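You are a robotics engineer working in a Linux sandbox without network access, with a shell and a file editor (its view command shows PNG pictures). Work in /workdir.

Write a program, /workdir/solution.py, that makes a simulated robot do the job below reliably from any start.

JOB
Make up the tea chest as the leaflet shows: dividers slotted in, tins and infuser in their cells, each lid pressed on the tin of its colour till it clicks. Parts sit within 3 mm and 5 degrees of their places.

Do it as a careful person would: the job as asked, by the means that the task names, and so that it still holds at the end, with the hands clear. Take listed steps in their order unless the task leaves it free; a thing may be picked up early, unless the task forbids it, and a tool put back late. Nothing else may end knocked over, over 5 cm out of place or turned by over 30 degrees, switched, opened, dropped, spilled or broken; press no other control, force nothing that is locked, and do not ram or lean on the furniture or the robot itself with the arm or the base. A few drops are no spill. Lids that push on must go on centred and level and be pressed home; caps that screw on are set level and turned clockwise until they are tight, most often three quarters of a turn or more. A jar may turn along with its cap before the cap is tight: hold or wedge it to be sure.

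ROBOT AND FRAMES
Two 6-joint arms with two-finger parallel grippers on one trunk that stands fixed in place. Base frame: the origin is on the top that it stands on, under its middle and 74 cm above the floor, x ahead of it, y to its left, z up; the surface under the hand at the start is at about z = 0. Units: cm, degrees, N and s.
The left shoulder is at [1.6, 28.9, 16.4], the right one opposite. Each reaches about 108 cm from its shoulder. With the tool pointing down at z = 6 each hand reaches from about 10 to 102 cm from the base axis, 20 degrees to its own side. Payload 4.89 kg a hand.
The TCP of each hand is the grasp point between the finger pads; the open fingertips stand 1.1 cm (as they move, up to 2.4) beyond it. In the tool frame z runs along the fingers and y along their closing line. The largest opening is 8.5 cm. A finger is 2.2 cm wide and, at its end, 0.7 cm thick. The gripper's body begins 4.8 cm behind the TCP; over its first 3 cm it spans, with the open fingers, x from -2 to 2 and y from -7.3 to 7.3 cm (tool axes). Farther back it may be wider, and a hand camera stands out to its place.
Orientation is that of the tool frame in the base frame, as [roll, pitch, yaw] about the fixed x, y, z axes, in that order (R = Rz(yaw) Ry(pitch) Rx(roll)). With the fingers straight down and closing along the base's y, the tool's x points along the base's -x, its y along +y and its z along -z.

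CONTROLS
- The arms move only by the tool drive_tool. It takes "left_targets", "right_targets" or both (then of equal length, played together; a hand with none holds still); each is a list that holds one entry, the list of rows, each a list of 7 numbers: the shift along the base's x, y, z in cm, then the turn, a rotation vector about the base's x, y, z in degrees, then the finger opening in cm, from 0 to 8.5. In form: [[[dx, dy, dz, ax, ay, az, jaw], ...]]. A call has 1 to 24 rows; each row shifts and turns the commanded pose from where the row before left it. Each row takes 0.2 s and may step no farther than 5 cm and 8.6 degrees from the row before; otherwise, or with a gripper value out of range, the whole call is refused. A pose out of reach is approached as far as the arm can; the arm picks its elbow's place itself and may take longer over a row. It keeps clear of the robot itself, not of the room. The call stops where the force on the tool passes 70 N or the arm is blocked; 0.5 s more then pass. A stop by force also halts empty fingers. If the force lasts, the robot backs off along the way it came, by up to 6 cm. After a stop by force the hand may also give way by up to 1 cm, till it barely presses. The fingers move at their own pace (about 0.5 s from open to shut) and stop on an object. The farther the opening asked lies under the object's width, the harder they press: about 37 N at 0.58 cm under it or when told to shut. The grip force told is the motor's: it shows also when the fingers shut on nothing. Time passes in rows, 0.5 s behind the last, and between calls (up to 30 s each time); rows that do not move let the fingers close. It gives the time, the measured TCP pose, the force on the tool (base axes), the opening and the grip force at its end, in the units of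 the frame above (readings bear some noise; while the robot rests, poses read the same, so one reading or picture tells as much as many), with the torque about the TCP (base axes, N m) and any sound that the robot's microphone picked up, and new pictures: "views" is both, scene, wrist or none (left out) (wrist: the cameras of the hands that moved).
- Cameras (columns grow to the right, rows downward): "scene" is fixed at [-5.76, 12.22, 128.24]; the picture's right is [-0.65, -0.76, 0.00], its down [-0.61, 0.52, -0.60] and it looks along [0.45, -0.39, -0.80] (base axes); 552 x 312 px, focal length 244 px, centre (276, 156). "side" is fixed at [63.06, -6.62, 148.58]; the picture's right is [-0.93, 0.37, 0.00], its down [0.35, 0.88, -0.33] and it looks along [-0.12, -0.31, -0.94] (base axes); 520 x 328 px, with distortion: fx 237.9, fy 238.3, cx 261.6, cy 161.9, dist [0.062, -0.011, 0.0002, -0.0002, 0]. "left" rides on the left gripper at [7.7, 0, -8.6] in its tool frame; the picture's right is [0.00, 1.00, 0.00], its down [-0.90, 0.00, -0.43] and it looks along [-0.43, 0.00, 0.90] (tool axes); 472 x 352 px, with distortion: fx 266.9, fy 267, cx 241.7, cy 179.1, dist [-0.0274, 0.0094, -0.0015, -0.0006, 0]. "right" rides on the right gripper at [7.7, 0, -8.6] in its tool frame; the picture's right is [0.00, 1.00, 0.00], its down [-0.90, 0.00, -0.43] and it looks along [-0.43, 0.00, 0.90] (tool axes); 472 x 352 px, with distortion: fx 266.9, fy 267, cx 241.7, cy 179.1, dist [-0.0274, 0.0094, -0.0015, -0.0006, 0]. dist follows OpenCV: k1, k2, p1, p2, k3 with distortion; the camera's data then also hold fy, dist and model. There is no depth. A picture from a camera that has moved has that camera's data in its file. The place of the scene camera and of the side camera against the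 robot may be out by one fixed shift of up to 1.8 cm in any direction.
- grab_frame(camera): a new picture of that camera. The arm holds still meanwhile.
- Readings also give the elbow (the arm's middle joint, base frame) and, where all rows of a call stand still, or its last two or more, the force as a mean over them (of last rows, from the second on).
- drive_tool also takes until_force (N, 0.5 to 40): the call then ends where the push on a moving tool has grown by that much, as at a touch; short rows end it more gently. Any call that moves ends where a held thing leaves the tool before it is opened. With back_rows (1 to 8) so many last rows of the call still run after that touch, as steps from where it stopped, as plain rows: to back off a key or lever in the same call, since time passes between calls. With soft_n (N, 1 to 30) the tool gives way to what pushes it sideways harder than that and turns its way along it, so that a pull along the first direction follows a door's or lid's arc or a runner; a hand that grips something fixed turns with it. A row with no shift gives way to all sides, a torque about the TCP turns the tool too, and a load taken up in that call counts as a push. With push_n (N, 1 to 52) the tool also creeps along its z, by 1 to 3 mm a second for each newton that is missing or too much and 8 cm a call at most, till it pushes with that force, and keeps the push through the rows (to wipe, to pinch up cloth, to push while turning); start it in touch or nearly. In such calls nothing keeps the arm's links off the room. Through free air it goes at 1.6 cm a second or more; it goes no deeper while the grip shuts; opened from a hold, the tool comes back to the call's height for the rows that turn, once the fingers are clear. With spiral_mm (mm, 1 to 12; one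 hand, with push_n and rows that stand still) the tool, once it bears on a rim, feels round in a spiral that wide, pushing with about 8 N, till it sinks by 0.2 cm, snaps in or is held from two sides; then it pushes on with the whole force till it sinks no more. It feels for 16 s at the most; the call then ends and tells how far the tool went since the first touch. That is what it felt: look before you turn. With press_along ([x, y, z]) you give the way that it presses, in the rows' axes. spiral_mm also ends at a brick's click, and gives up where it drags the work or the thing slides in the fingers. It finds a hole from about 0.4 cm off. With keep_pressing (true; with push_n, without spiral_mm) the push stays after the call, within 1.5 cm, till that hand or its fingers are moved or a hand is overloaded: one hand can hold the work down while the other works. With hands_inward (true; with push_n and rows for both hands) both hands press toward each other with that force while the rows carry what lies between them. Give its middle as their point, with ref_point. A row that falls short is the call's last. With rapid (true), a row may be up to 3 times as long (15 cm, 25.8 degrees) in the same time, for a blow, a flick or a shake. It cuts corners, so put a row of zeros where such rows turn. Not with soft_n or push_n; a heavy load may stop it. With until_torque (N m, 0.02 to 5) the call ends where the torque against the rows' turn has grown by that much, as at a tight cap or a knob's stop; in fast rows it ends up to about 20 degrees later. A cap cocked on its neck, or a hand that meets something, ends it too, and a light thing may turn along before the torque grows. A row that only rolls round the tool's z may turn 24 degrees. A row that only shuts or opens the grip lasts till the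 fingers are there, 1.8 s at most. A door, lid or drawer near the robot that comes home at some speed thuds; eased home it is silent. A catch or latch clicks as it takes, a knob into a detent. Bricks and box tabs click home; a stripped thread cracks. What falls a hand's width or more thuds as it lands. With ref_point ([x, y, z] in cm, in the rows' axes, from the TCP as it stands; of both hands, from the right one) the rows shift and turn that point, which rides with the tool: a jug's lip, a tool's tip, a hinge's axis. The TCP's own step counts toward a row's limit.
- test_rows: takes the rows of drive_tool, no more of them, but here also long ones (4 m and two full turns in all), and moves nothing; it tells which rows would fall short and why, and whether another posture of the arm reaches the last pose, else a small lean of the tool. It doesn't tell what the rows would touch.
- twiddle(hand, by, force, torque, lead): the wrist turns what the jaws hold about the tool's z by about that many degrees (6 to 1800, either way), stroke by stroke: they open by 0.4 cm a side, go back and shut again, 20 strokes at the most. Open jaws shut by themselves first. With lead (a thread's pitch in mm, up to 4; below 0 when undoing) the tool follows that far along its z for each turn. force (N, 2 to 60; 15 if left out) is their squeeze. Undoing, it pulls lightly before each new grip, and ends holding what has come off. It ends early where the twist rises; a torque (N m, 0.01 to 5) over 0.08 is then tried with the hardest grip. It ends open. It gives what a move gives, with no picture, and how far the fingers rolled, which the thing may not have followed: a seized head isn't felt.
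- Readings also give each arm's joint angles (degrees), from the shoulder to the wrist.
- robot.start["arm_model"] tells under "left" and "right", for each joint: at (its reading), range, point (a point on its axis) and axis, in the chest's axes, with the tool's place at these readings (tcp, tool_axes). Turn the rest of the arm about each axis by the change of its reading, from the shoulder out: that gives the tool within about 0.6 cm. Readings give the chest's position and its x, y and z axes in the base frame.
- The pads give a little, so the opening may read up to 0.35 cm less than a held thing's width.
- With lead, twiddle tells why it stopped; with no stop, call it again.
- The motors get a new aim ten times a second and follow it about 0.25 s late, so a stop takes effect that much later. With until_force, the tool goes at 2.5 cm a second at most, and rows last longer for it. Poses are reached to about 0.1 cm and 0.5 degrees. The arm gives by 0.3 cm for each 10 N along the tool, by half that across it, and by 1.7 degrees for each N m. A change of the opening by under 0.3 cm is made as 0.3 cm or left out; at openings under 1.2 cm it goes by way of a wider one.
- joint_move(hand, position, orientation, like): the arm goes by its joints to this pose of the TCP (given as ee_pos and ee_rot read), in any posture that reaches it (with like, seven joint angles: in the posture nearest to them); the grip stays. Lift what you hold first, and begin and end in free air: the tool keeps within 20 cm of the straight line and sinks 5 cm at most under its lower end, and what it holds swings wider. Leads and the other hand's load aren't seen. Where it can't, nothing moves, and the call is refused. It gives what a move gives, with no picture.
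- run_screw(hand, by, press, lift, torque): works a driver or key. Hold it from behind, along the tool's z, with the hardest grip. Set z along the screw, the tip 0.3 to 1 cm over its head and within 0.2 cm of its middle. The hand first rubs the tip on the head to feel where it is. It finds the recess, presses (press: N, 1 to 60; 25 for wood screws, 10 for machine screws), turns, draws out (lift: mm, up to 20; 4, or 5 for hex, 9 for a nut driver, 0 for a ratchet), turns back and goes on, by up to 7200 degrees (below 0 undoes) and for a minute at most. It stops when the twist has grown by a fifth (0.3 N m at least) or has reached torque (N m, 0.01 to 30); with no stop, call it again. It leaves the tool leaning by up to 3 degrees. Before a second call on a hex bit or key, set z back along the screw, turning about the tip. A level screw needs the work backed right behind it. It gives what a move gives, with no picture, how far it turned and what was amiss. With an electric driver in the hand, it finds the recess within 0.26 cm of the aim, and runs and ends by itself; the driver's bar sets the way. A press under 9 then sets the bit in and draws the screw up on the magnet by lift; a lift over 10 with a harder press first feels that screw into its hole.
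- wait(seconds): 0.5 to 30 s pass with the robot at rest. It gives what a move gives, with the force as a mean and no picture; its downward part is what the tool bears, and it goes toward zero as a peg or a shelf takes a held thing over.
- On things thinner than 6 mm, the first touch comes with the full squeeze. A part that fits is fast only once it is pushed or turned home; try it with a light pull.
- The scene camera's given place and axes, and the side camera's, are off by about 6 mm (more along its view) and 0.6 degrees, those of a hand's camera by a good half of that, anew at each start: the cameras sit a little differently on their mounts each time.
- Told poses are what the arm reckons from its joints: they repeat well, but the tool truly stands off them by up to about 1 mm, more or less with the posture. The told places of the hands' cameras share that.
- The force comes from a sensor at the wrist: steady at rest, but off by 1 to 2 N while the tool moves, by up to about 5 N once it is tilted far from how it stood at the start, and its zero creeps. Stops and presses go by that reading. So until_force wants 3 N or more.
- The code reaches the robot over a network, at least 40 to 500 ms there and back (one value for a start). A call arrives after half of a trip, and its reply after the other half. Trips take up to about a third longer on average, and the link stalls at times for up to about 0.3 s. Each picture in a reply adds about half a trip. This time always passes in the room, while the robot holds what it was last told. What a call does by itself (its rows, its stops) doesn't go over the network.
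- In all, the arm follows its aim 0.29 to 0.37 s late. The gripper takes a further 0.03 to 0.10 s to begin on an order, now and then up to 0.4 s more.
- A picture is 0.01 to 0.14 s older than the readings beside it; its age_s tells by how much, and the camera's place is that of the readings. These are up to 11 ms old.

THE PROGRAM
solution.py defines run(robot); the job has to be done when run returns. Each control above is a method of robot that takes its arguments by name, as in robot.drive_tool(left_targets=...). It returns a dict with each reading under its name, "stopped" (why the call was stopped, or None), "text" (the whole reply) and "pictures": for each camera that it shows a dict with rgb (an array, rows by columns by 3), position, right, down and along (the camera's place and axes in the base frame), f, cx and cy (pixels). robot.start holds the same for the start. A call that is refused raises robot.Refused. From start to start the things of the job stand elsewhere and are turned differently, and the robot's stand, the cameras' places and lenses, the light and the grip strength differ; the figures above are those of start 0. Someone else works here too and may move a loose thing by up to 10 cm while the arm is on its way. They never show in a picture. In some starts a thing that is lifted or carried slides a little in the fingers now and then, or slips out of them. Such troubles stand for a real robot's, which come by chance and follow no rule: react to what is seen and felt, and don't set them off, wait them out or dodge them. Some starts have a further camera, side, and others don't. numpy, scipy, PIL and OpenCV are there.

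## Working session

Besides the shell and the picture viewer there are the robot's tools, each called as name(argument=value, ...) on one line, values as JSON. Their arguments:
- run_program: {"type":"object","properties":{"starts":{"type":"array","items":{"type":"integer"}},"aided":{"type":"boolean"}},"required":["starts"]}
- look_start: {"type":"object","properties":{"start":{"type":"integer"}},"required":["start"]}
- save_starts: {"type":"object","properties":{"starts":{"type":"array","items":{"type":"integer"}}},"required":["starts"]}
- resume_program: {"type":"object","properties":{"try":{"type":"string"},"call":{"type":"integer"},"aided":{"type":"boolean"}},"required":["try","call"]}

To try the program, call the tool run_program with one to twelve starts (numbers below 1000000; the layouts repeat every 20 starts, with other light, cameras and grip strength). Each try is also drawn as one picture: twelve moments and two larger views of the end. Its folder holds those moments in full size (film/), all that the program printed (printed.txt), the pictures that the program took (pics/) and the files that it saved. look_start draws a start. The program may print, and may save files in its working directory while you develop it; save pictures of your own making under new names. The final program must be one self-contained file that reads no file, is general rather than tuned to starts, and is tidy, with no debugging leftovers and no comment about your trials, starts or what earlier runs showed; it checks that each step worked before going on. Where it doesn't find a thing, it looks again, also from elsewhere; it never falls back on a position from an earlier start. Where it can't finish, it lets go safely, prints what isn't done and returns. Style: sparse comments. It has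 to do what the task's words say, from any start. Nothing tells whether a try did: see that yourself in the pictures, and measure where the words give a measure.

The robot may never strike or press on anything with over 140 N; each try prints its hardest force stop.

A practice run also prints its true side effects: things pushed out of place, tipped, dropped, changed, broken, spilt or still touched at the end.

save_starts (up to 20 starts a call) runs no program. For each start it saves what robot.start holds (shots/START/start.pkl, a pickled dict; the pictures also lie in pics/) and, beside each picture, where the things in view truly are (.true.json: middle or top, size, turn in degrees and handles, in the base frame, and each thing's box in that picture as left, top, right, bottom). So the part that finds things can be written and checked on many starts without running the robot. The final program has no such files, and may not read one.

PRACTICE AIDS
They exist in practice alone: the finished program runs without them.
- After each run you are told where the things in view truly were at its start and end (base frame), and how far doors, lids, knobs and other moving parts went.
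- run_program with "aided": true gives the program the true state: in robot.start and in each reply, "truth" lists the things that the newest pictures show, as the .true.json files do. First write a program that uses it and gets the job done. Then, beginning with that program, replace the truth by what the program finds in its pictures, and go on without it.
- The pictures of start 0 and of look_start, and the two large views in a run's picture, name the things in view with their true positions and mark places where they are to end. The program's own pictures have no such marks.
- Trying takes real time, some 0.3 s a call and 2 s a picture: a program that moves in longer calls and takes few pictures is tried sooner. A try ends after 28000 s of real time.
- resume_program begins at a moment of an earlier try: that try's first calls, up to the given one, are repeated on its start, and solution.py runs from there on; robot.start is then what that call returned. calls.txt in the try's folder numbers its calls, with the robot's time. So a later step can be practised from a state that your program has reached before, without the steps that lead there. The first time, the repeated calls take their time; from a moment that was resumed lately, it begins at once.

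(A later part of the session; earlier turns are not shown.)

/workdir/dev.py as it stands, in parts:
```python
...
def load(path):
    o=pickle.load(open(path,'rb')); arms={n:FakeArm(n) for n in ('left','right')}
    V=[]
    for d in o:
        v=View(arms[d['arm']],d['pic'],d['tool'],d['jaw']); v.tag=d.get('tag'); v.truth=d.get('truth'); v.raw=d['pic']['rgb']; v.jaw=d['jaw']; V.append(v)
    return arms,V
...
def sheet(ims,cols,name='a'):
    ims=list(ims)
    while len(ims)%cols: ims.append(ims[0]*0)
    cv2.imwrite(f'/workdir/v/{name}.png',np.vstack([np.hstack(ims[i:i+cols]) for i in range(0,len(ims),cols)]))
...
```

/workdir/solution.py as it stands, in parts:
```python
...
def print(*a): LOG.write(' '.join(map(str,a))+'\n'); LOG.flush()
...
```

View /workdir/v/a.png

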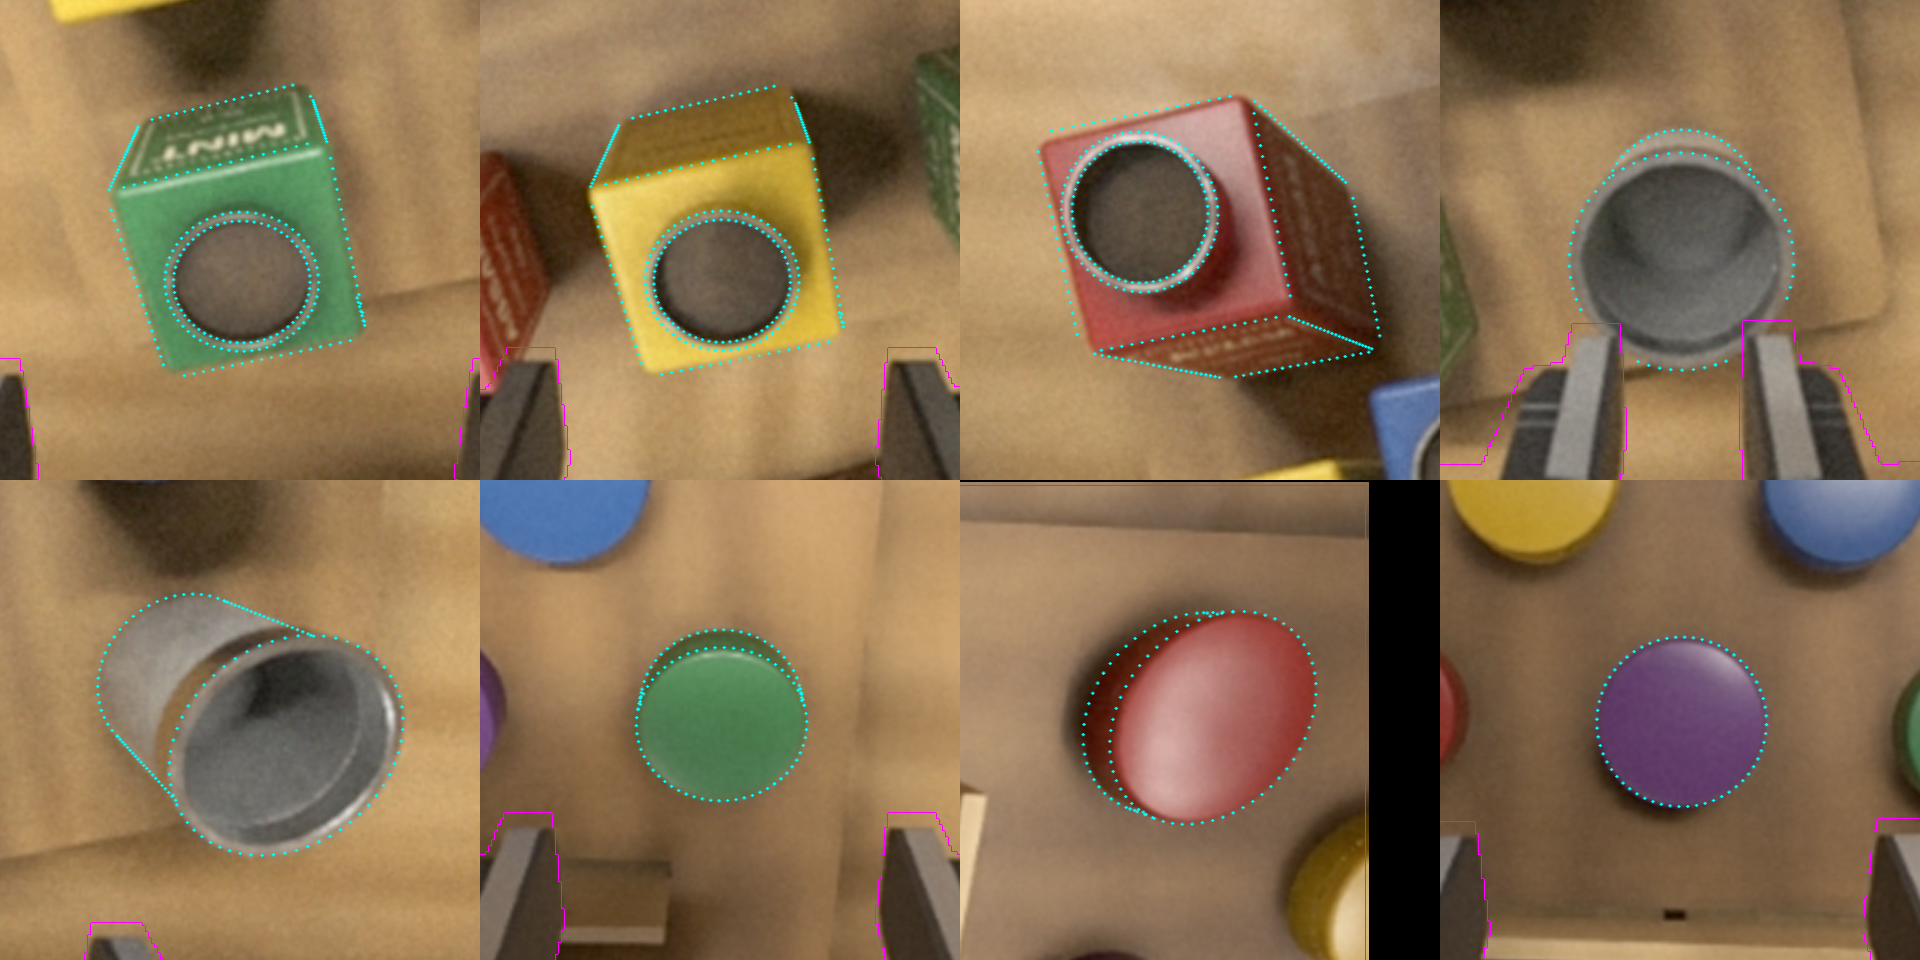

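```bash
cd /workdir; ls -la; ls src runs; cat src/a_motion.py src/b_shapes.py
```

```text
total 64
drwxr-xr-x  8 agent agent 4096 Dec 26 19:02 .
drwxr-xr-x 22 root  root  4096 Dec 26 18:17 ..
-rw-r--r--  1 agent agent   56 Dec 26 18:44 collect.py
-rw-r--r--  1 agent agent 2399 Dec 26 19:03 dev.py
-rw-r--r--  1 agent agent 1053 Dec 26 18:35 dev0.py
-rw-r--r--  1 agent agent 2819 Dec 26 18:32 explore1.py
drwxr-xr-x  2 agent agent 4096 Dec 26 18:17 pics
drwxr-xr-x 15 agent agent 4096 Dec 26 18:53 runs
drwxr-xr-x 22 agent agent 4096 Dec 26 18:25 shots
-rw-r--r--  1 agent agent  576 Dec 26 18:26 show_layouts.py
-rw-r--r--  1 agent agent 6151 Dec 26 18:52 solution.py
drwxr-xr-x  2 agent agent 4096 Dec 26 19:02 src
drwxr-xr-x  3 agent agent 4096 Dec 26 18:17 start0
-rw-r--r--  1 agent agent  711 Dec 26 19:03 t1.py
drwxr-xr-x  2 agent agent 4096 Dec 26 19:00 v
runs:
002_start0
003_start0
004_start0
005_start0
005_start1
005_start15
005_start4
005_start5
005_start9
006_start0
006_start13
006_start5
006_start9

src:
a_motion.py
b_shapes.py
c_vision.py
import math

import cv2
import numpy as np
from scipy.spatial.transform import Rotation

DOWN = np.diag([-1.0, 1.0, -1.0, 1.0])


def pose(x=0.0, y=0.0, z=0.0, yaw=0.0, pitch=0.0, roll=0.0):
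    T = np.eye(4)
    T[:3, :3] = Rotation.from_euler('xyz', [roll, pitch, yaw], degrees=True).as_matrix()
    T[:3, 3] = x, y, z
    return T


def unpose(T):
    roll, pitch, yaw = Rotation.from_matrix(T[:3, :3]).as_euler('xyz', degrees=True)
    return np.array([*T[:3, 3], yaw, pitch, roll])


def inv(T):
    return np.linalg.inv(T)


def apply(T, points):
    return np.asarray(points, float) @ T[:3, :3].T + T[:3, 3]


def twist(v):
    T = np.eye(4)
    T[:3, :3] = Rotation.from_rotvec(v[3:], degrees=True).as_matrix()
    T[:3, 3] = v[:3]
    return T


def gap(A, B):
    """Shift and turn, in the base axes, that take pose A to pose B."""
    turn = Rotation.from_matrix(B[:3, :3] @ A[:3, :3].T).as_rotvec(degrees=True)
    return np.r_[B[:3, 3] - A[:3, 3], turn]


def moved(T, step):
    out = twist(np.r_[0, 0, 0, step[3:]]) @ T if len(step) == 6 else T.copy()
    out[:3, 3] = T[:3, 3] + step[:3]
    return out


def raised(T, dz):
    return moved(T, (0, 0, dz))


def at_height(T, z):
    return raised(T, z - T[2, 3])


def wrap(angle, period=360.0):
    return (angle + period / 2) % period - period / 2


def norm(v):
    return np.linalg.norm(v, axis=-1)


def unit(v):
    return v / np.maximum(norm(v), 1e-9)[..., None]


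# Shapes: each has its origin in the middle of its underside, z up.

def block(x0, x1, y0, y1, z0, z1):
    return np.vstack([np.eye(3), -np.eye(3)]), np.array([x1, y1, z1, -x0, -y0, -z0], float)


def drum(r, z0, z1):
    a = np.radians(np.arange(0, 360, 15))
    sides = np.c_[np.cos(a), np.sin(a), 0 * a]
    return np.vstack([sides, [0, 0, 1], [0, 0, -1]]), np.r_[np.full(len(a), r * 0.991), z1, -z0]


def crosses(solid, points, eye, grow):
    """Which lines of sight from the points to the eye pass through the solid."""
    A, b = solid
    room, rate = b + grow - points @ A.T, (eye - points) @ A.T
    t = room / np.where(np.abs(rate) < 1e-9, 1e-9, rate)
    first = np.where(rate <= -1e-9, t, 0).max(1)
    last = np.where(rate > -1e-9, t, 1).min(1)
    return first < last


def line(a, b, weight=1.0, trim=0.12, step=0.25):
    """Edge samples, one per row: point, tangent, weight."""
    a, b = np.array(a, float), np.array(b, float)
    length, t = norm(b - a), unit(b - a)
    n = max(2, int((length - 2 * trim) / step) + 1)
    s = np.linspace(trim, length - trim, n)[:, None]
    return np.c_[a + s * t, np.tile(t, (n, 1)), np.full(n, weight)]


def path(corners, z, closed=False, **kw):
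    ends = list(corners) + list(corners[:1] if closed else [])
    return np.vstack([line((*a, z), (*b, z), **kw) for a, b in zip(ends, ends[1:])])


def rectangle(hx, hy, z, **kw):
    return path([(hx, hy), (-hx, hy), (-hx, -hy), (hx, -hy)], z, True, **kw)


def ring(r, z, weight=1.0, n=60):
    a = np.linspace(0, 2 * np.pi, n, endpoint=False)
    return np.c_[r * np.cos(a), r * np.sin(a), np.full(n, z), -np.sin(a), np.cos(a), 0 * a, np.full(n, weight)]


def rounded(edges, radius, eye, middle, side=1):
    """Outline of round edges whose cores are given, on the side away from the middle."""
    P = edges[:, :3]
    out = unit(np.cross(edges[:, 3:6], P - eye))
    out *= side * np.sign(((P - middle) * out).sum(1))[:, None]
    return np.c_[P + radius * out, edges[:, 3:]]


def flanks(r, z0, z1, eye, weight=1.0):
    far = norm(eye[:2])
    if far < 1.2 * r:
        return np.zeros((0, 7))
    angles = math.atan2(eye[1], eye[0]) + np.array([-1, 1]) * math.acos(r / far)
    return np.vstack([line((r * math.cos(a), r * math.sin(a), z0), (r * math.cos(a), r * math.sin(a), z1), weight)
                      for a in angles])


QUADRANTS = ((1, 1), (-1, 1), (-1, -1), (1, -1))
PITCH, FLOOR, RIM = 6.1, 0.8, 4.8


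class Chest:
    half, period = np.array([9.8, 6.75, RIM / 2]), 180
    inner, groove = (8.9, 5.85), (0.3, 0.4)

    def __init__(self):
        (X, Y, _), (x, y) = self.half, self.inner
        self.solids = [block(-X, X, -Y, Y, 0, FLOOR), block(x, X, -Y, Y, 0, RIM), block(-X, -x, -Y, Y, 0, RIM),
                       block(-X, X, y, Y, 0, RIM), block(-X, X, -Y, -y, 0, RIM)]

    def edges(self, eye):
        (X, Y, _), (x, y), (w, d) = self.half, self.inner, self.groove
        rows = [rectangle(X, Y, RIM)]
        for sx, sy in QUADRANTS:
            c = PITCH / 2
            rows += [path([(sx * x, sy * w), (sx * x, sy * y), (sx * (c + w), sy * y)], RIM, trim=0.25),
                     line((sx * (c - w), sy * y, RIM), (0, sy * y, RIM), trim=0.2),
                     line((sx * X, sy * Y, 0.3), (sx * X, sy * Y, RIM), 0.5, trim=0.3)]
        return np.vstack(rows)


class Divider:
    period = 180

    def __init__(self, length, notches):
        self.half, self.notches = np.array([length / 2, 0.25, 2.0]), notches
        self.solids = [block(-length / 2, length / 2, -0.25, 0.25, 0, 4)]

    def edges(self, eye):
        X, Y, _ = self.half
        stops = [-X] + [c + s * 0.3 for c in self.notches for s in (-1, 1)] + [X]
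        rows = []
        for a, b in zip(stops[::2], stops[1::2]):
            rows += [line((a, y, 4), (b, y, 4), trim=0.2) for y in (-Y, Y)]
            rows += [line((x, -Y, 4), (x, Y, 4), 3.0, trim=0.18, step=0.06) for x in (a, b)]
        rows += [line((sx * X, sy * Y, 1.4), (sx * X, sy * Y, 4), 0.5, trim=0.3) for sx, sy in QUADRANTS]
        return np.vstack(rows)


class Tin:
    half, period = np.array([2.65, 2.65, 3.75]), 90
    shoulder, corner, neck, bead = 6.6, 0.15, 1.7, 0.1

    def __init__(self):
        h = self.half[0]
        self.solids = [block(-h + 0.05, h - 0.05, -h + 0.05, h - 0.05, 0.05, self.shoulder - 0.05), drum(self.neck, 0, 7.3)]

    def edges(self, eye):
        r = self.corner
        h, top = self.half[0] - r, self.shoulder - r
        box = [rectangle(h, h, top, trim=0.3), rectangle(h, h, r, trim=0.3, weight=0.3)]
        box += [line((sx * h, sy * h, r), (sx * h, sy * h, top), trim=0.3) for sx, sy in QUADRANTS]
        box = rounded(np.vstack(box), r, eye, np.array([0, 0, self.shoulder / 2]))
        mouth = ring(self.neck, 7.5 - self.bead, 0.5)
        middle = np.array([0, 0, 7.5 - self.bead])
        return np.vstack([box, rounded(mouth, self.bead, eye, middle), rounded(mouth, self.bead, eye, middle, -1)])


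class Lid:
    half, period = np.array([2.05, 2.05, 0.75]), None
    corner, brim = 0.1, 1.4

    def __init__(self):
        self.solids = [drum(self.half[0] - 0.03, 0.03, self.brim - 0.03)]

    def edges(self, eye):
        R, r = self.half[0], self.corner
        rims = np.vstack([ring(R - r, self.brim - r), ring(R - r, r)])
        return np.vstack([rounded(rims, r, eye, np.array([0, 0, self.brim / 2])), flanks(R, r, self.brim - r, eye)])


class Infuser:
    half, period = np.array([2.65, 2.65, 3.5]), None
    body, bead = 2.5, 0.12

    def __init__(self):
        self.solids = [drum(self.body, 0, 6.8)]

    def edges(self, eye):
        r = self.bead
        mouth, middle = ring(self.half[0] - r, 7 - r), np.array([0, 0, 7 - r])
        return np.vstack([rounded(mouth, r, eye, middle), ring(self.body, 0, 0.5), flanks(self.body, 0.2, 5.6, eye)])
```

```bash
cd /workdir; cat src/c_vision.py dev.py; cat t1.py
```

```text
# Vision

MOUNT = pose(7.69, 0, -8.62, 90, 0, -25.5)


def tip_reach(jaw):
    """How far the fingertips stand beyond the TCP at this opening."""
    return float(np.interp(jaw, [0, 2, 4.1, 5.3, 7, 8.5], [2.4, 2.42, 2.23, 2.02, 1.63, 1.08]))


def finger_hulls(jaw):
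    """Corner points, in the tool frame, of the convex pieces of both fingers."""
    w, tip = jaw / 2, tip_reach(jaw)
    pieces = [(1.12, [(w, tip), (w + 0.75, tip), (w + 0.75, tip - 3.9), (w, tip - 3.9)]),
              (0.8, [(w + 0.7, tip - 0.6), (w + 1.4, tip - 0.9), (w + 1.6, tip - 3.9), (w + 0.7, tip - 3.9)]),
              (1.4, [(w + 0.1, tip - 3.9), (w + 3.0, tip - 3.9), (6.0, -5.5), (w - 0.1, -5.5)])]
    return [np.array([(sx * half, sy * y, z) for y, z in outline for sx in (-1, 1)])
            for half, outline in pieces for sy in (-1, 1)]


def lookup(image, uv):
    flat = uv.reshape(len(uv), -1, 2).astype(np.float32)
    out = cv2.remap(image, flat[..., 0], flat[..., 1], cv2.INTER_LINEAR, borderMode=cv2.BORDER_CONSTANT)
    return out.reshape(uv.shape[:-1] + image.shape[2:])


class View:
    """A hand camera's picture, with the pose and opening of the hand that took it."""

    def __init__(self, arm, picture, tool, jaw):
        self.arm, self.tool = arm, tool
        self.focal = np.array([picture['f'], picture.get('fy', picture['f'])])
        self.centre = np.array([picture['cx'], picture['cy']])
        self.dist = np.array(picture.get('dist', np.zeros(5)), float)
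        self.rgb = cv2.GaussianBlur(picture['rgb'].astype(np.float32), (0, 0), 0.7)
        self.jaw = jaw
        self.mask_fingers()

    def mask_fingers(self):
        free = np.zeros(self.rgb.shape[:2], np.uint8)
        free[1:-1, 1:-1] = 1
        for hull in finger_hulls(self.jaw):
            uv = self.pixels(apply(inv(self.arm.mount), hull))
            cv2.fillConvexPoly(free, cv2.convexHull(np.round(uv).astype(np.int32)), 0)
        self.room = cv2.distanceTransform(free, cv2.DIST_L2, 3)

    @property
    def camera(self):
        return self.tool @ self.arm.mount

    def pixels(self, points):
        xy = np.clip(points[..., :2] / np.maximum(points[..., 2:], 0.5), -2, 2)
        x, y, r = xy[..., 0], xy[..., 1], (xy ** 2).sum(-1)
        k1, k2, p1, p2, k3 = self.dist
        g = 1 + r * (k1 + r * (k2 + r * k3))
        bent = np.stack([x * g + 2 * p1 * x * y + p2 * (r + 2 * x * x), y * g + p1 * (r + 2 * y * y) + 2 * p2 * x * y], -1)
        return bent * self.focal + self.centre

    def project(self, points):
        return self.pixels(apply(inv(self.camera), points))

    def hidden(self, points, others, grow=0.15):
        out = np.zeros(len(points), bool)
        for shape, T in others:
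            local, eye = apply(inv(T), points), apply(inv(T), self.camera[:3, 3])
            for solid in shape.solids:
                out |= crosses(solid, local, eye, grow)
        return out

    def edges(self, shape, T, others):
        """The shape's edge samples that this picture should show: points, pixels, normals, weights."""
        rows = shape.edges(apply(inv(T), self.camera[:3, 3]))
        P = apply(T, rows[:, :3])
        uv = self.project(P)
        along = self.project(apply(T, rows[:, :3] + 0.01 * rows[:, 3:6])) - uv
        length = norm(along) * norm(P - self.camera[:3, 3]) / (0.01 * self.focal[0])
        keep = (lookup(self.room, uv) > 5) & (length > 0.25)
        keep &= ~self.hidden(P, [(shape, T)], -0.012) & ~self.hidden(P, others)
        normal = unit(along)[:, ::-1] * [1, -1]
        return rows[keep, :3], uv[keep], normal[keep], (rows[:, 6] * np.minimum(length, 1))[keep]

    def steps(self, uv, normal, reach):
        """Offset and strength of the likeliest brightness or colour step across each sample."""
        s = np.arange(-reach - 1.5, reach + 1.6, 0.5)
        side = np.array([-1.5, 0, 1.5])[:, None] * (normal[:, None, ::-1] * [1, -1])
        grid = uv[:, None, None] + s[:, None, None] * normal[:, None, None] + side[:, None]
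        profile = lookup(self.rgb, grid).mean(2)
        slope = norm(profile[:, 2:] - profile[:, :-2]) * (lookup(self.room, grid[:, 1:-1, 1]) > 2)
        a, b, c = slope[:, :-2], slope[:, 1:-1], slope[:, 2:]
        merit = np.where((b >= a) & (b > c), np.sqrt(b), 0) * np.exp(-0.7 * (s[2:-2] / reach) ** 2)
        i, k = np.arange(len(uv)), merit.argmax(1)
        a, b, c = a[i, k], b[i, k], c[i, k]
        offset = s[2:-2][k] + 0.25 * (c - a) / np.maximum(2 * b - a - c, 1e-6)
        strength = np.where(merit[i, k] > 0, b * b / (b * b + 25), 0)
        return np.clip(offset, -reach, reach), strength


RESTING = (3, 3, 0.02, 0, 0, 20)
MOUNT_PLAY = np.array([0.35, 0.35, 0.35, 0.4, 0.4, 0.4])


def fit(views, shape, T, play=RESTING, others=(), reaches=(5, 3, 2, 2), axes=None, calibrate=False):
    """Draw the shape's edges onto those in the pictures.

    play: how far the pose may be off, along and about the axes (the base's if none are given).
    Returns the pose, the share of its visible edges that were found, and how many are visible.
    """
    frame = np.eye(4) if axes is None else axes.copy()
    frame[:3, 3] = apply(T, (0, 0, shape.half[2]))
    local, arm = inv(frame) @ T, views[0].arm
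    sigma = np.r_[play, MOUNT_PLAY * calibrate].astype(float)
    if shape.period is None and axes is None:
        sigma[5] = 0
    free = np.flatnonzero(sigma)
    x = np.r_[np.zeros(6), gap(np.eye(4), inv(MOUNT) @ arm.mount)]

    def offsets(x, found):
        placed, mount = frame @ twist(x[:6]) @ local, MOUNT @ twist(x[6:])
        return np.concatenate([((v.pixels(apply(inv(v.tool @ mount) @ placed, P)) - q) * n).sum(1) for v, P, q, n in found])

    share = seen = 0.0
    for reach in reaches:
        found, weights, strengths = [], [], []
        for view in views:
            P, uv, normal, weight = view.edges(shape, T, others)
            if len(P):
                offset, strength = view.steps(uv, normal, reach)
                found.append((view, P, uv + offset[:, None] * normal, normal))
                weights.append(weight)
                strengths.append(strength)
        if not found:
            return T, 0.0, 0.0
        weight, strength = np.concatenate(weights), np.concatenate(strengths)
        r = offsets(x, found)
        J = np.stack([(offsets(x + 1e-3 * np.eye(12)[i], found) - r) / 1e-3 for i in free], 1)
        prior, step = sigma[free] ** -2.0, np.zeros(len(free))
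        for scale in np.geomspace(reach, reach / 4, 8):
            w = weight * strength / (1 + ((r + J @ step) / scale) ** 2) ** 2
            step = np.linalg.solve(J.T @ (J * w[:, None]) + np.diag(prior), -J.T @ (w * r) - prior * x[free])
        x[free] += step
        T = frame @ twist(x[:6]) @ local
        if calibrate:
            arm.mount = MOUNT @ twist(x[6:])
        seen = weight.sum()
        share = (weight * strength * np.exp(-0.5 * (r + J @ step) ** 2)).sum() / seen
    return T, share, seen
import pickle, glob, sys
for f in sorted(glob.glob('/workdir/src/[a-y]_*.py')): exec(open(f).read())
np.set_printoptions(suppress=True,precision=3,linewidth=170)
class FakeArm:
    def __init__(s,n): s.name=n; s.mount=MOUNT.copy(); s.gain=np.ones(3)
def load(path):
    o=pickle.load(open(path,'rb')); arms={n:FakeArm(n) for n in ('left','right')}
    V=[]
    for d in o:
        v=View(arms[d['arm']],d['pic'],d['tool'],d['jaw']); v.tag=d.get('tag'); v.truth=d.get('truth'); v.raw=d['pic']['rgb']; v.jaw=d['jaw']; V.append(v)
    return arms,V
def tpose(t): return pose(t['centre'][0],t['centre'][1],t['foot_top_z'][0],t['yaw'])
def truth(V,name):
    for v in V:
        for t in v.truth:
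            if t['name']==name: return tpose(t)
def draw(v,items,others=(),z=3,crop=None,mask=False,gamma=1):
    im=cv2.resize(v.raw[:,:,::-1],None,fx=z,fy=z,interpolation=cv2.INTER_CUBIC)
    if gamma!=1: im=(255*(im/255.)**gamma).astype(np.uint8)
    if mask:
        m=cv2.resize((v.room>0).astype(np.uint8),None,fx=z,fy=z,interpolation=cv2.INTER_NEAREST)
        cs,_=cv2.findContours(m,cv2.RETR_LIST,cv2.CHAIN_APPROX_NONE); cv2.drawContours(im,cs,-1,(255,0,255),1)
    allu=[]
    for sh,T in items:
        P,uv,n,w=v.edges(sh,T,others); allu.append(uv)
        for p in (uv+.5)*z-.5: cv2.circle(im,(int(p[0]*16),int(p[1]*16)),16,(255,255,0),-1,cv2.LINE_AA,4)
    if crop:
        c=(v.project(apply(items[0][1],(0,0,items[0][0].half[2]*1.3)))*z).astype(int); h=crop*z
        im=cv2.copyMakeBorder(im,2000,2000,2000,2000,0)[2000+c[1]-h:2000+c[1]+h,2000+c[0]-h:2000+c[0]+h]
    return im
def sheet(ims,cols,name='a'):
    ims=list(ims)
    while len(ims)%cols: ims.append(ims[0]*0)
    cv2.imwrite(f'/workdir/v/{name}.png',np.vstack([np.hstack(ims[i:i+cols]) for i in range(0,len(ims),cols)]))
def calib(arms,V,verbose=False):
    C=truth(V,'wooden tea chest'); out={}
    for n,a in arms.items():
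        vs=[v for v in V if v.arm is a and v.tag in ('chest','survey')]
        T,sh,seen=fit(vs,Chest(),C,reaches=(12,8,5,3,2,2),calibrate=True)
        for v in V: v.mask_fingers()
        T,sh,seen=fit(vs,Chest(),T,reaches=(2,2),calibrate=True)
        out[n]=T
        if verbose:
            print(n,unpose(T),'share %.2f'%sh,gap(np.eye(4),inv(MOUNT)@a.mount))
            print('   ',np.array([gap(T,fit([v],Chest(),T,reaches=(2,2))[0])[[0,1,5]] for v in vs]).T.round(3).tolist())
    return out
from dev import *
import time
for p in sorted(glob.glob('runs/00[56]*/views.pkl'),key=lambda s:s[9:]):
    if p[14:16] not in ('0/','5/','9/'): continue
    arms,V=load(p); print(p,unpose(truth(V,'wooden tea chest'))); t=time.time()
    C=calib(arms,V,True)
arms,V=load('runs/006_start9/views.pkl'); C=calib(arms,V)
ims=[]
for i,n,sh in ((11,'green tea tin',Tin()),(12,'yellow tea tin',Tin()),(13,'red tea tin',Tin()),(14,'tea infuser',Infuser()),(11,'tea infuser',Infuser()),(22,'green tin lid',Lid()),(20,'red tin lid',Lid()),(23,'purple tin lid',Lid())):
    T=truth(V,n); T,s,k=fit([V[i]],sh,T); print(n,gap(truth(V,n),T),s,k)
    ims.append(draw(V[i],[(sh,T)],z=3,crop=80,gamma=.8,mask=True))
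sheet(ims,4)
```

```bash
cd /workdir; cat solution.py
```

```text
import math

import cv2
import numpy as np
from scipy.spatial.transform import Rotation

DOWN = np.diag([-1.0, 1.0, -1.0, 1.0])


def pose(x=0.0, y=0.0, z=0.0, yaw=0.0, pitch=0.0, roll=0.0):
    T = np.eye(4)
    T[:3, :3] = Rotation.from_euler('xyz', [roll, pitch, yaw], degrees=True).as_matrix()
    T[:3, 3] = x, y, z
    return T


def unpose(T):
    roll, pitch, yaw = Rotation.from_matrix(T[:3, :3]).as_euler('xyz', degrees=True)
    return np.array([*T[:3, 3], yaw, pitch, roll])


def inv(T):
    return np.linalg.inv(T)


def apply(T, points):
    return np.asarray(points, float) @ T[:3, :3].T + T[:3, 3]


def twist(v):
    T = np.eye(4)
    T[:3, :3] = Rotation.from_rotvec(v[3:], degrees=True).as_matrix()
    T[:3, 3] = v[:3]
    return T


def gap(A, B):
    """Shift and turn, in the base axes, that take pose A to pose B."""
    turn = Rotation.from_matrix(B[:3, :3] @ A[:3, :3].T).as_rotvec(degrees=True)
    return np.r_[B[:3, 3] - A[:3, 3], turn]


def moved(T, step):
    out = twist(np.r_[0, 0, 0, step[3:]]) @ T if len(step) == 6 else T.copy()
    out[:3, 3] = T[:3, 3] + step[:3]
    return out


def raised(T, dz):
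    return moved(T, (0, 0, dz))


def at_height(T, z):
    return raised(T, z - T[2, 3])


def wrap(angle, period=360.0):
    return (angle + period / 2) % period - period / 2


def norm(v):
    return np.linalg.norm(v, axis=-1)


def unit(v):
    return v / np.maximum(norm(v), 1e-9)[..., None]
import pickle
LOG=open('log.txt','w')
def print(*a): LOG.write(' '.join(map(str,a))+'\n'); LOG.flush()
class Arm:
    def __init__(s, robot, name):
        s.robot, s.name, s.jaw = robot, name, 8.5
        s.side = 1 if name == 'left' else -1
        s.base = np.array(robot.start['arm_model'][name]['point'][0][:2])
        s.read(robot.start); s.aim = s.tool.copy()
    def read(s, d):
        roll, pitch, yaw = d[s.name + '_ee_rot']
        s.tool = pose(*d[s.name + '_ee_pos'], yaw, pitch, roll)
    def heading(s, p):
        d = p[:2] - s.base
        return math.degrees(math.atan2(d[1], d[0]) + s.side * math.asin(min(1, 13.4 / norm(d))))
    def coords(s, T):
        c = unpose(T @ DOWN); h = s.heading(c)
        c[3] = h + wrap(c[3] - h)
        return c
    def rows(s, a, b, step=3.5, turn=7.5):
        a, b = s.coords(a), s.coords(b)
        n = max(1, math.ceil(norm((b - a)[:3]) / step), math.ceil(np.abs((b - a)[3:]).sum() / turn))
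        way = [pose(*(a + (b - a) * i / n)) for i in range(n + 1)]
        return [[*map(float, gap(p, q)), s.jaw] for p, q in zip(way, way[1:])]
    def move(s, T, **k):
        rows = s.rows(s.aim, T) + [[0.] * 6 + [s.jaw]] * 3
        for i in range(0, len(rows), 24):
            d = s.robot.drive_tool(**{s.name + '_targets': [rows[i:i + 24]]}, **(k if i + 24 >= len(rows) else {}))
        s.read(d); s.aim = T
        e = gap(T, s.tool)
        if norm(e[:3]) > .5 or norm(e[3:]) > 2:
            print('SHORT', s.name, unpose(T @ DOWN).round(1), e.round(1), d['text'][-200:].replace('\n',' ')); s.aim = s.tool.copy()
        return d
    def look(s, target, dist, yaw=0, lean=25):
        T = pose(0, 0, 0, yaw, lean) @ DOWN
        T[:3, 3] = np.array(target) - apply(T, np.array([7.7, 0, -8.6]) + dist * np.array([-.43, 0, .903]))
        d = s.move(T, views='wrist')
        return dict(arm=s.name, tool=s.tool, jaw=d[s.name + '_gripper_width'], pic=d['pictures'][s.name], truth=d['truth'])
    def test(s, *Ts):
        rows, a = [], s.aim
        for T in Ts:
            rows += s.rows(a, T, 100, 60); a = T
        return s.robot.test_rows(**{s.name + '_targets': [rows]})['text']

def run(robot):
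    L, R = Arm(robot, 'left'), Arm(robot, 'right')
    out = []
    for A in (L, R):
        A.move(at_height(A.aim, max(35, A.aim[2, 3])))
        A.move(pose(38, 42 * A.side, 33) @ DOWN)
    for A, ys in ((L, (28, 8, -8)), (R, (-38, -20, -4))):
        for y in ys:
            out.append(dict(A.look([32, y, 0], 44, 0), tag='survey'))
        A.move(pose(38, 45 * A.side, 30) @ DOWN)
    T = {}
    for o in out:
        for t in o['truth']: T[t['name']] = t
    c = T['wooden tea chest']['centre']
    for A in (L, R):
        h = A.heading(np.array(c))
        for yaw, lean, dist in ((-125, 0, 26), (-65, 25, 24), (0, -10, 26), (65, 25, 24), (125, 0, 26)):
            out.append(dict(A.look([c[0], c[1], 4], dist, h + yaw, lean), tag='chest'))
        if A is L:
            for n, yaw, lean, jaw in (('green tea tin', 0, 0, 7), ('yellow tea tin', -90, 0, 5.3), ('blue tea tin', 0, 22, 4.1), ('tea infuser', 0, 10, 2)):
                A.jaw = jaw
                out.append(dict(A.look(np.array(T[n]['centre']) + [0, 0, 3], 19, yaw, lean), tag=n))
        else:
            for n, yaw, lean, jaw in (('short divider', 90, 0, 3), ('short divider', 0, 20, 0.5), ('green tin lid', 0, 0, 5.5), ('purple tin lid', 0, 25, 6.5)):
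                A.jaw = jaw
                out.append(dict(A.look(T[n]['centre'], 19, yaw, lean), tag=n))
        A.move(raised(A.aim, 8))
        A.move(pose(38, 45 * A.side, 28) @ DOWN)
    pickle.dump(out, open('views.pkl', 'wb'))
    if abs(c[0] - 36.3) < .05:
        print(R.test(pose(36, -40, 10) @ DOWN))
        for xy, z in (((20.8, -44.2), 4.4), ((20.5, -37.5), 4.4), ((20.2, -36.6), 4.4), ((26, -42.3), 4.4), ((16.5, -31.4), 4.4), ((15.4, -23.9), 4.4), ((21.8, -30.1), 4.4), ((22, -47), 4.4), ((27, -47), 4.4)):
            for yaw in (-60, -30, 0, 30, 60, 90, 120):
                res = []
                for lean in (0, 10, 15, 20, 25, 30, 35, 40):
                    G = pose(*xy, z, yaw, lean) @ DOWN
                    t = R.test(pose(38, -40, 20, yaw, lean) @ DOWN, pose(38, -30, 14, yaw, lean) @ DOWN, raised(G, 8), G)
                    if 'short' not in t: res.append(lean); break
                print('MAP', xy, yaw, res)

        L.move(pose(38, 30, 28) @ DOWN); R.move(pose(15, -85, 30, -90) @ DOWN)
        for xy in ((20.8, -44.2), (20.5, -37.5), (22, -47), (27, -47), (16.5, -31.4)):
            for yaw in (-180, -135, -90, -45, 0):
                G = pose(*xy, 4.4, yaw, 0) @ DOWN
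                print('LEFT', xy, yaw, L.test(pose(38, -20, 20, yaw) @ DOWN, raised(G, 8), G)[:120])
```

```bash
cd /workdir; cat > t2.py <<'E'
from dev import *
arms,V=load('runs/006_start0/views.pkl')
sheet([v.raw[:,:,::-1] for v in V[:12]],4,'a')
sheet([v.raw[:,:,::-1] for v in V[12:]],4,'b')
for t in V[1].truth: print(t)
E
python t2.py; cat start0/pics/000_scene.true.json 2>/dev/null | head -c 1500
```

```text
{'name': 'wooden tea chest', 'centre': [36.3, -8.1, 2.4], 'size': [19.6, 13.5, 4.8], 'yaw': 0.0, 'tilt': 0, 'foot_top_z': [0.0, 4.8]}
{'name': 'long divider', 'centre': [43.6, -39.7, 2.8], 'size': [18.4, 0.5, 4.0], 'yaw': -106.0, 'tilt': 0, 'foot_top_z': [0.8, 4.8]}
{'name': 'short divider', 'centre': [33.1, -36.6, 2.8], 'size': [12.4, 0.5, 4.0], 'yaw': -106.0, 'tilt': 0, 'foot_top_z': [0.8, 4.8]}
{'name': 'short divider', 'centre': [38.3, -38.1, 2.8], 'size': [12.4, 0.5, 4.0], 'yaw': -106.0, 'tilt': 0, 'foot_top_z': [0.8, 4.8]}
{'name': 'red tea tin', 'centre': [23.9, 10.6, 5.8], 'size': [5.3, 5.3, 7.5], 'yaw': -85.0, 'tilt': 0, 'foot_top_z': [2.0, 9.5]}
{'name': 'blue tea tin', 'centre': [32.0, 21.3, 5.8], 'size': [5.3, 5.3, 7.5], 'yaw': -85.0, 'tilt': 0, 'foot_top_z': [2.0, 9.5]}
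{'name': 'green tea tin', 'centre': [41.8, 12.1, 5.8], 'size': [5.3, 5.3, 7.5], 'yaw': -85.0, 'tilt': 0, 'foot_top_z': [2.0, 9.5]}
{'name': 'yellow tea tin', 'centre': [32.8, 11.3, 5.8], 'size': [5.3, 5.3, 7.5], 'yaw': -85.0, 'tilt': 0, 'foot_top_z': [2.0, 9.5]}
{'name': 'purple tea tin', 'centre': [23.0, 20.6, 5.8], 'size': [5.3, 5.3, 7.5], 'yaw': -85.0, 'tilt': 0, 'foot_top_z': [2.0, 9.5]}
{'name': 'tea infuser', 'centre': [41.0, 22.1, 5.5], 'size': [5.3, 5.3, 7.0], 'yaw': -85.0, 'tilt': 0, 'foot_top_z': [2.0, 9.0]}
{'name': 'red tin lid', 'centre': [26.0, -42.3, 2.8], 'size': [4.1, 4.1, 1.5], 'yaw': -106.0, 'tilt': 0, 'foot_top_z': [2.0, 3.5]}
{'name': 'blue tin lid', 'centre': [23.4, -29.7, 2.8], 'size': [4.1, 4.1, 1.5], 'yaw': -106.0, 'tilt': 0, 'foot_top_z': [2.0, 3.5]}
{'name': 'green tin lid', 'centre': [30.2, -27.9, 2.8], 'size': [4.1, 4.1, 1.5], 'yaw': -106.0, 'tilt': 0, 'foot_top_z': [2.0, 3.5]}
{'name': 'yellow tin lid', 'centre': [21.3, -37.0, 2.8], 'size': [4.1, 4.1, 1.5], 'yaw': -106.0, 'tilt': 0, 'foot_top_z': [2.0, 3.5]}
{'name': 'purple tin lid', 'centre': [28.1, -35.1, 2.8], 'size': [4.1, 4.1, 1.5], 'yaw': -106.0, 'tilt': 0, 'foot_top_z': [2.0, 3.5]}
{'name': 'divider board', 'centre': [33.1, -36.6, 1.0], 'size': [22.0, 28.0, 2.0], 'yaw': -106.0, 'tilt': 0, 'foot_top_z': [0.0, 2.0]}
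```

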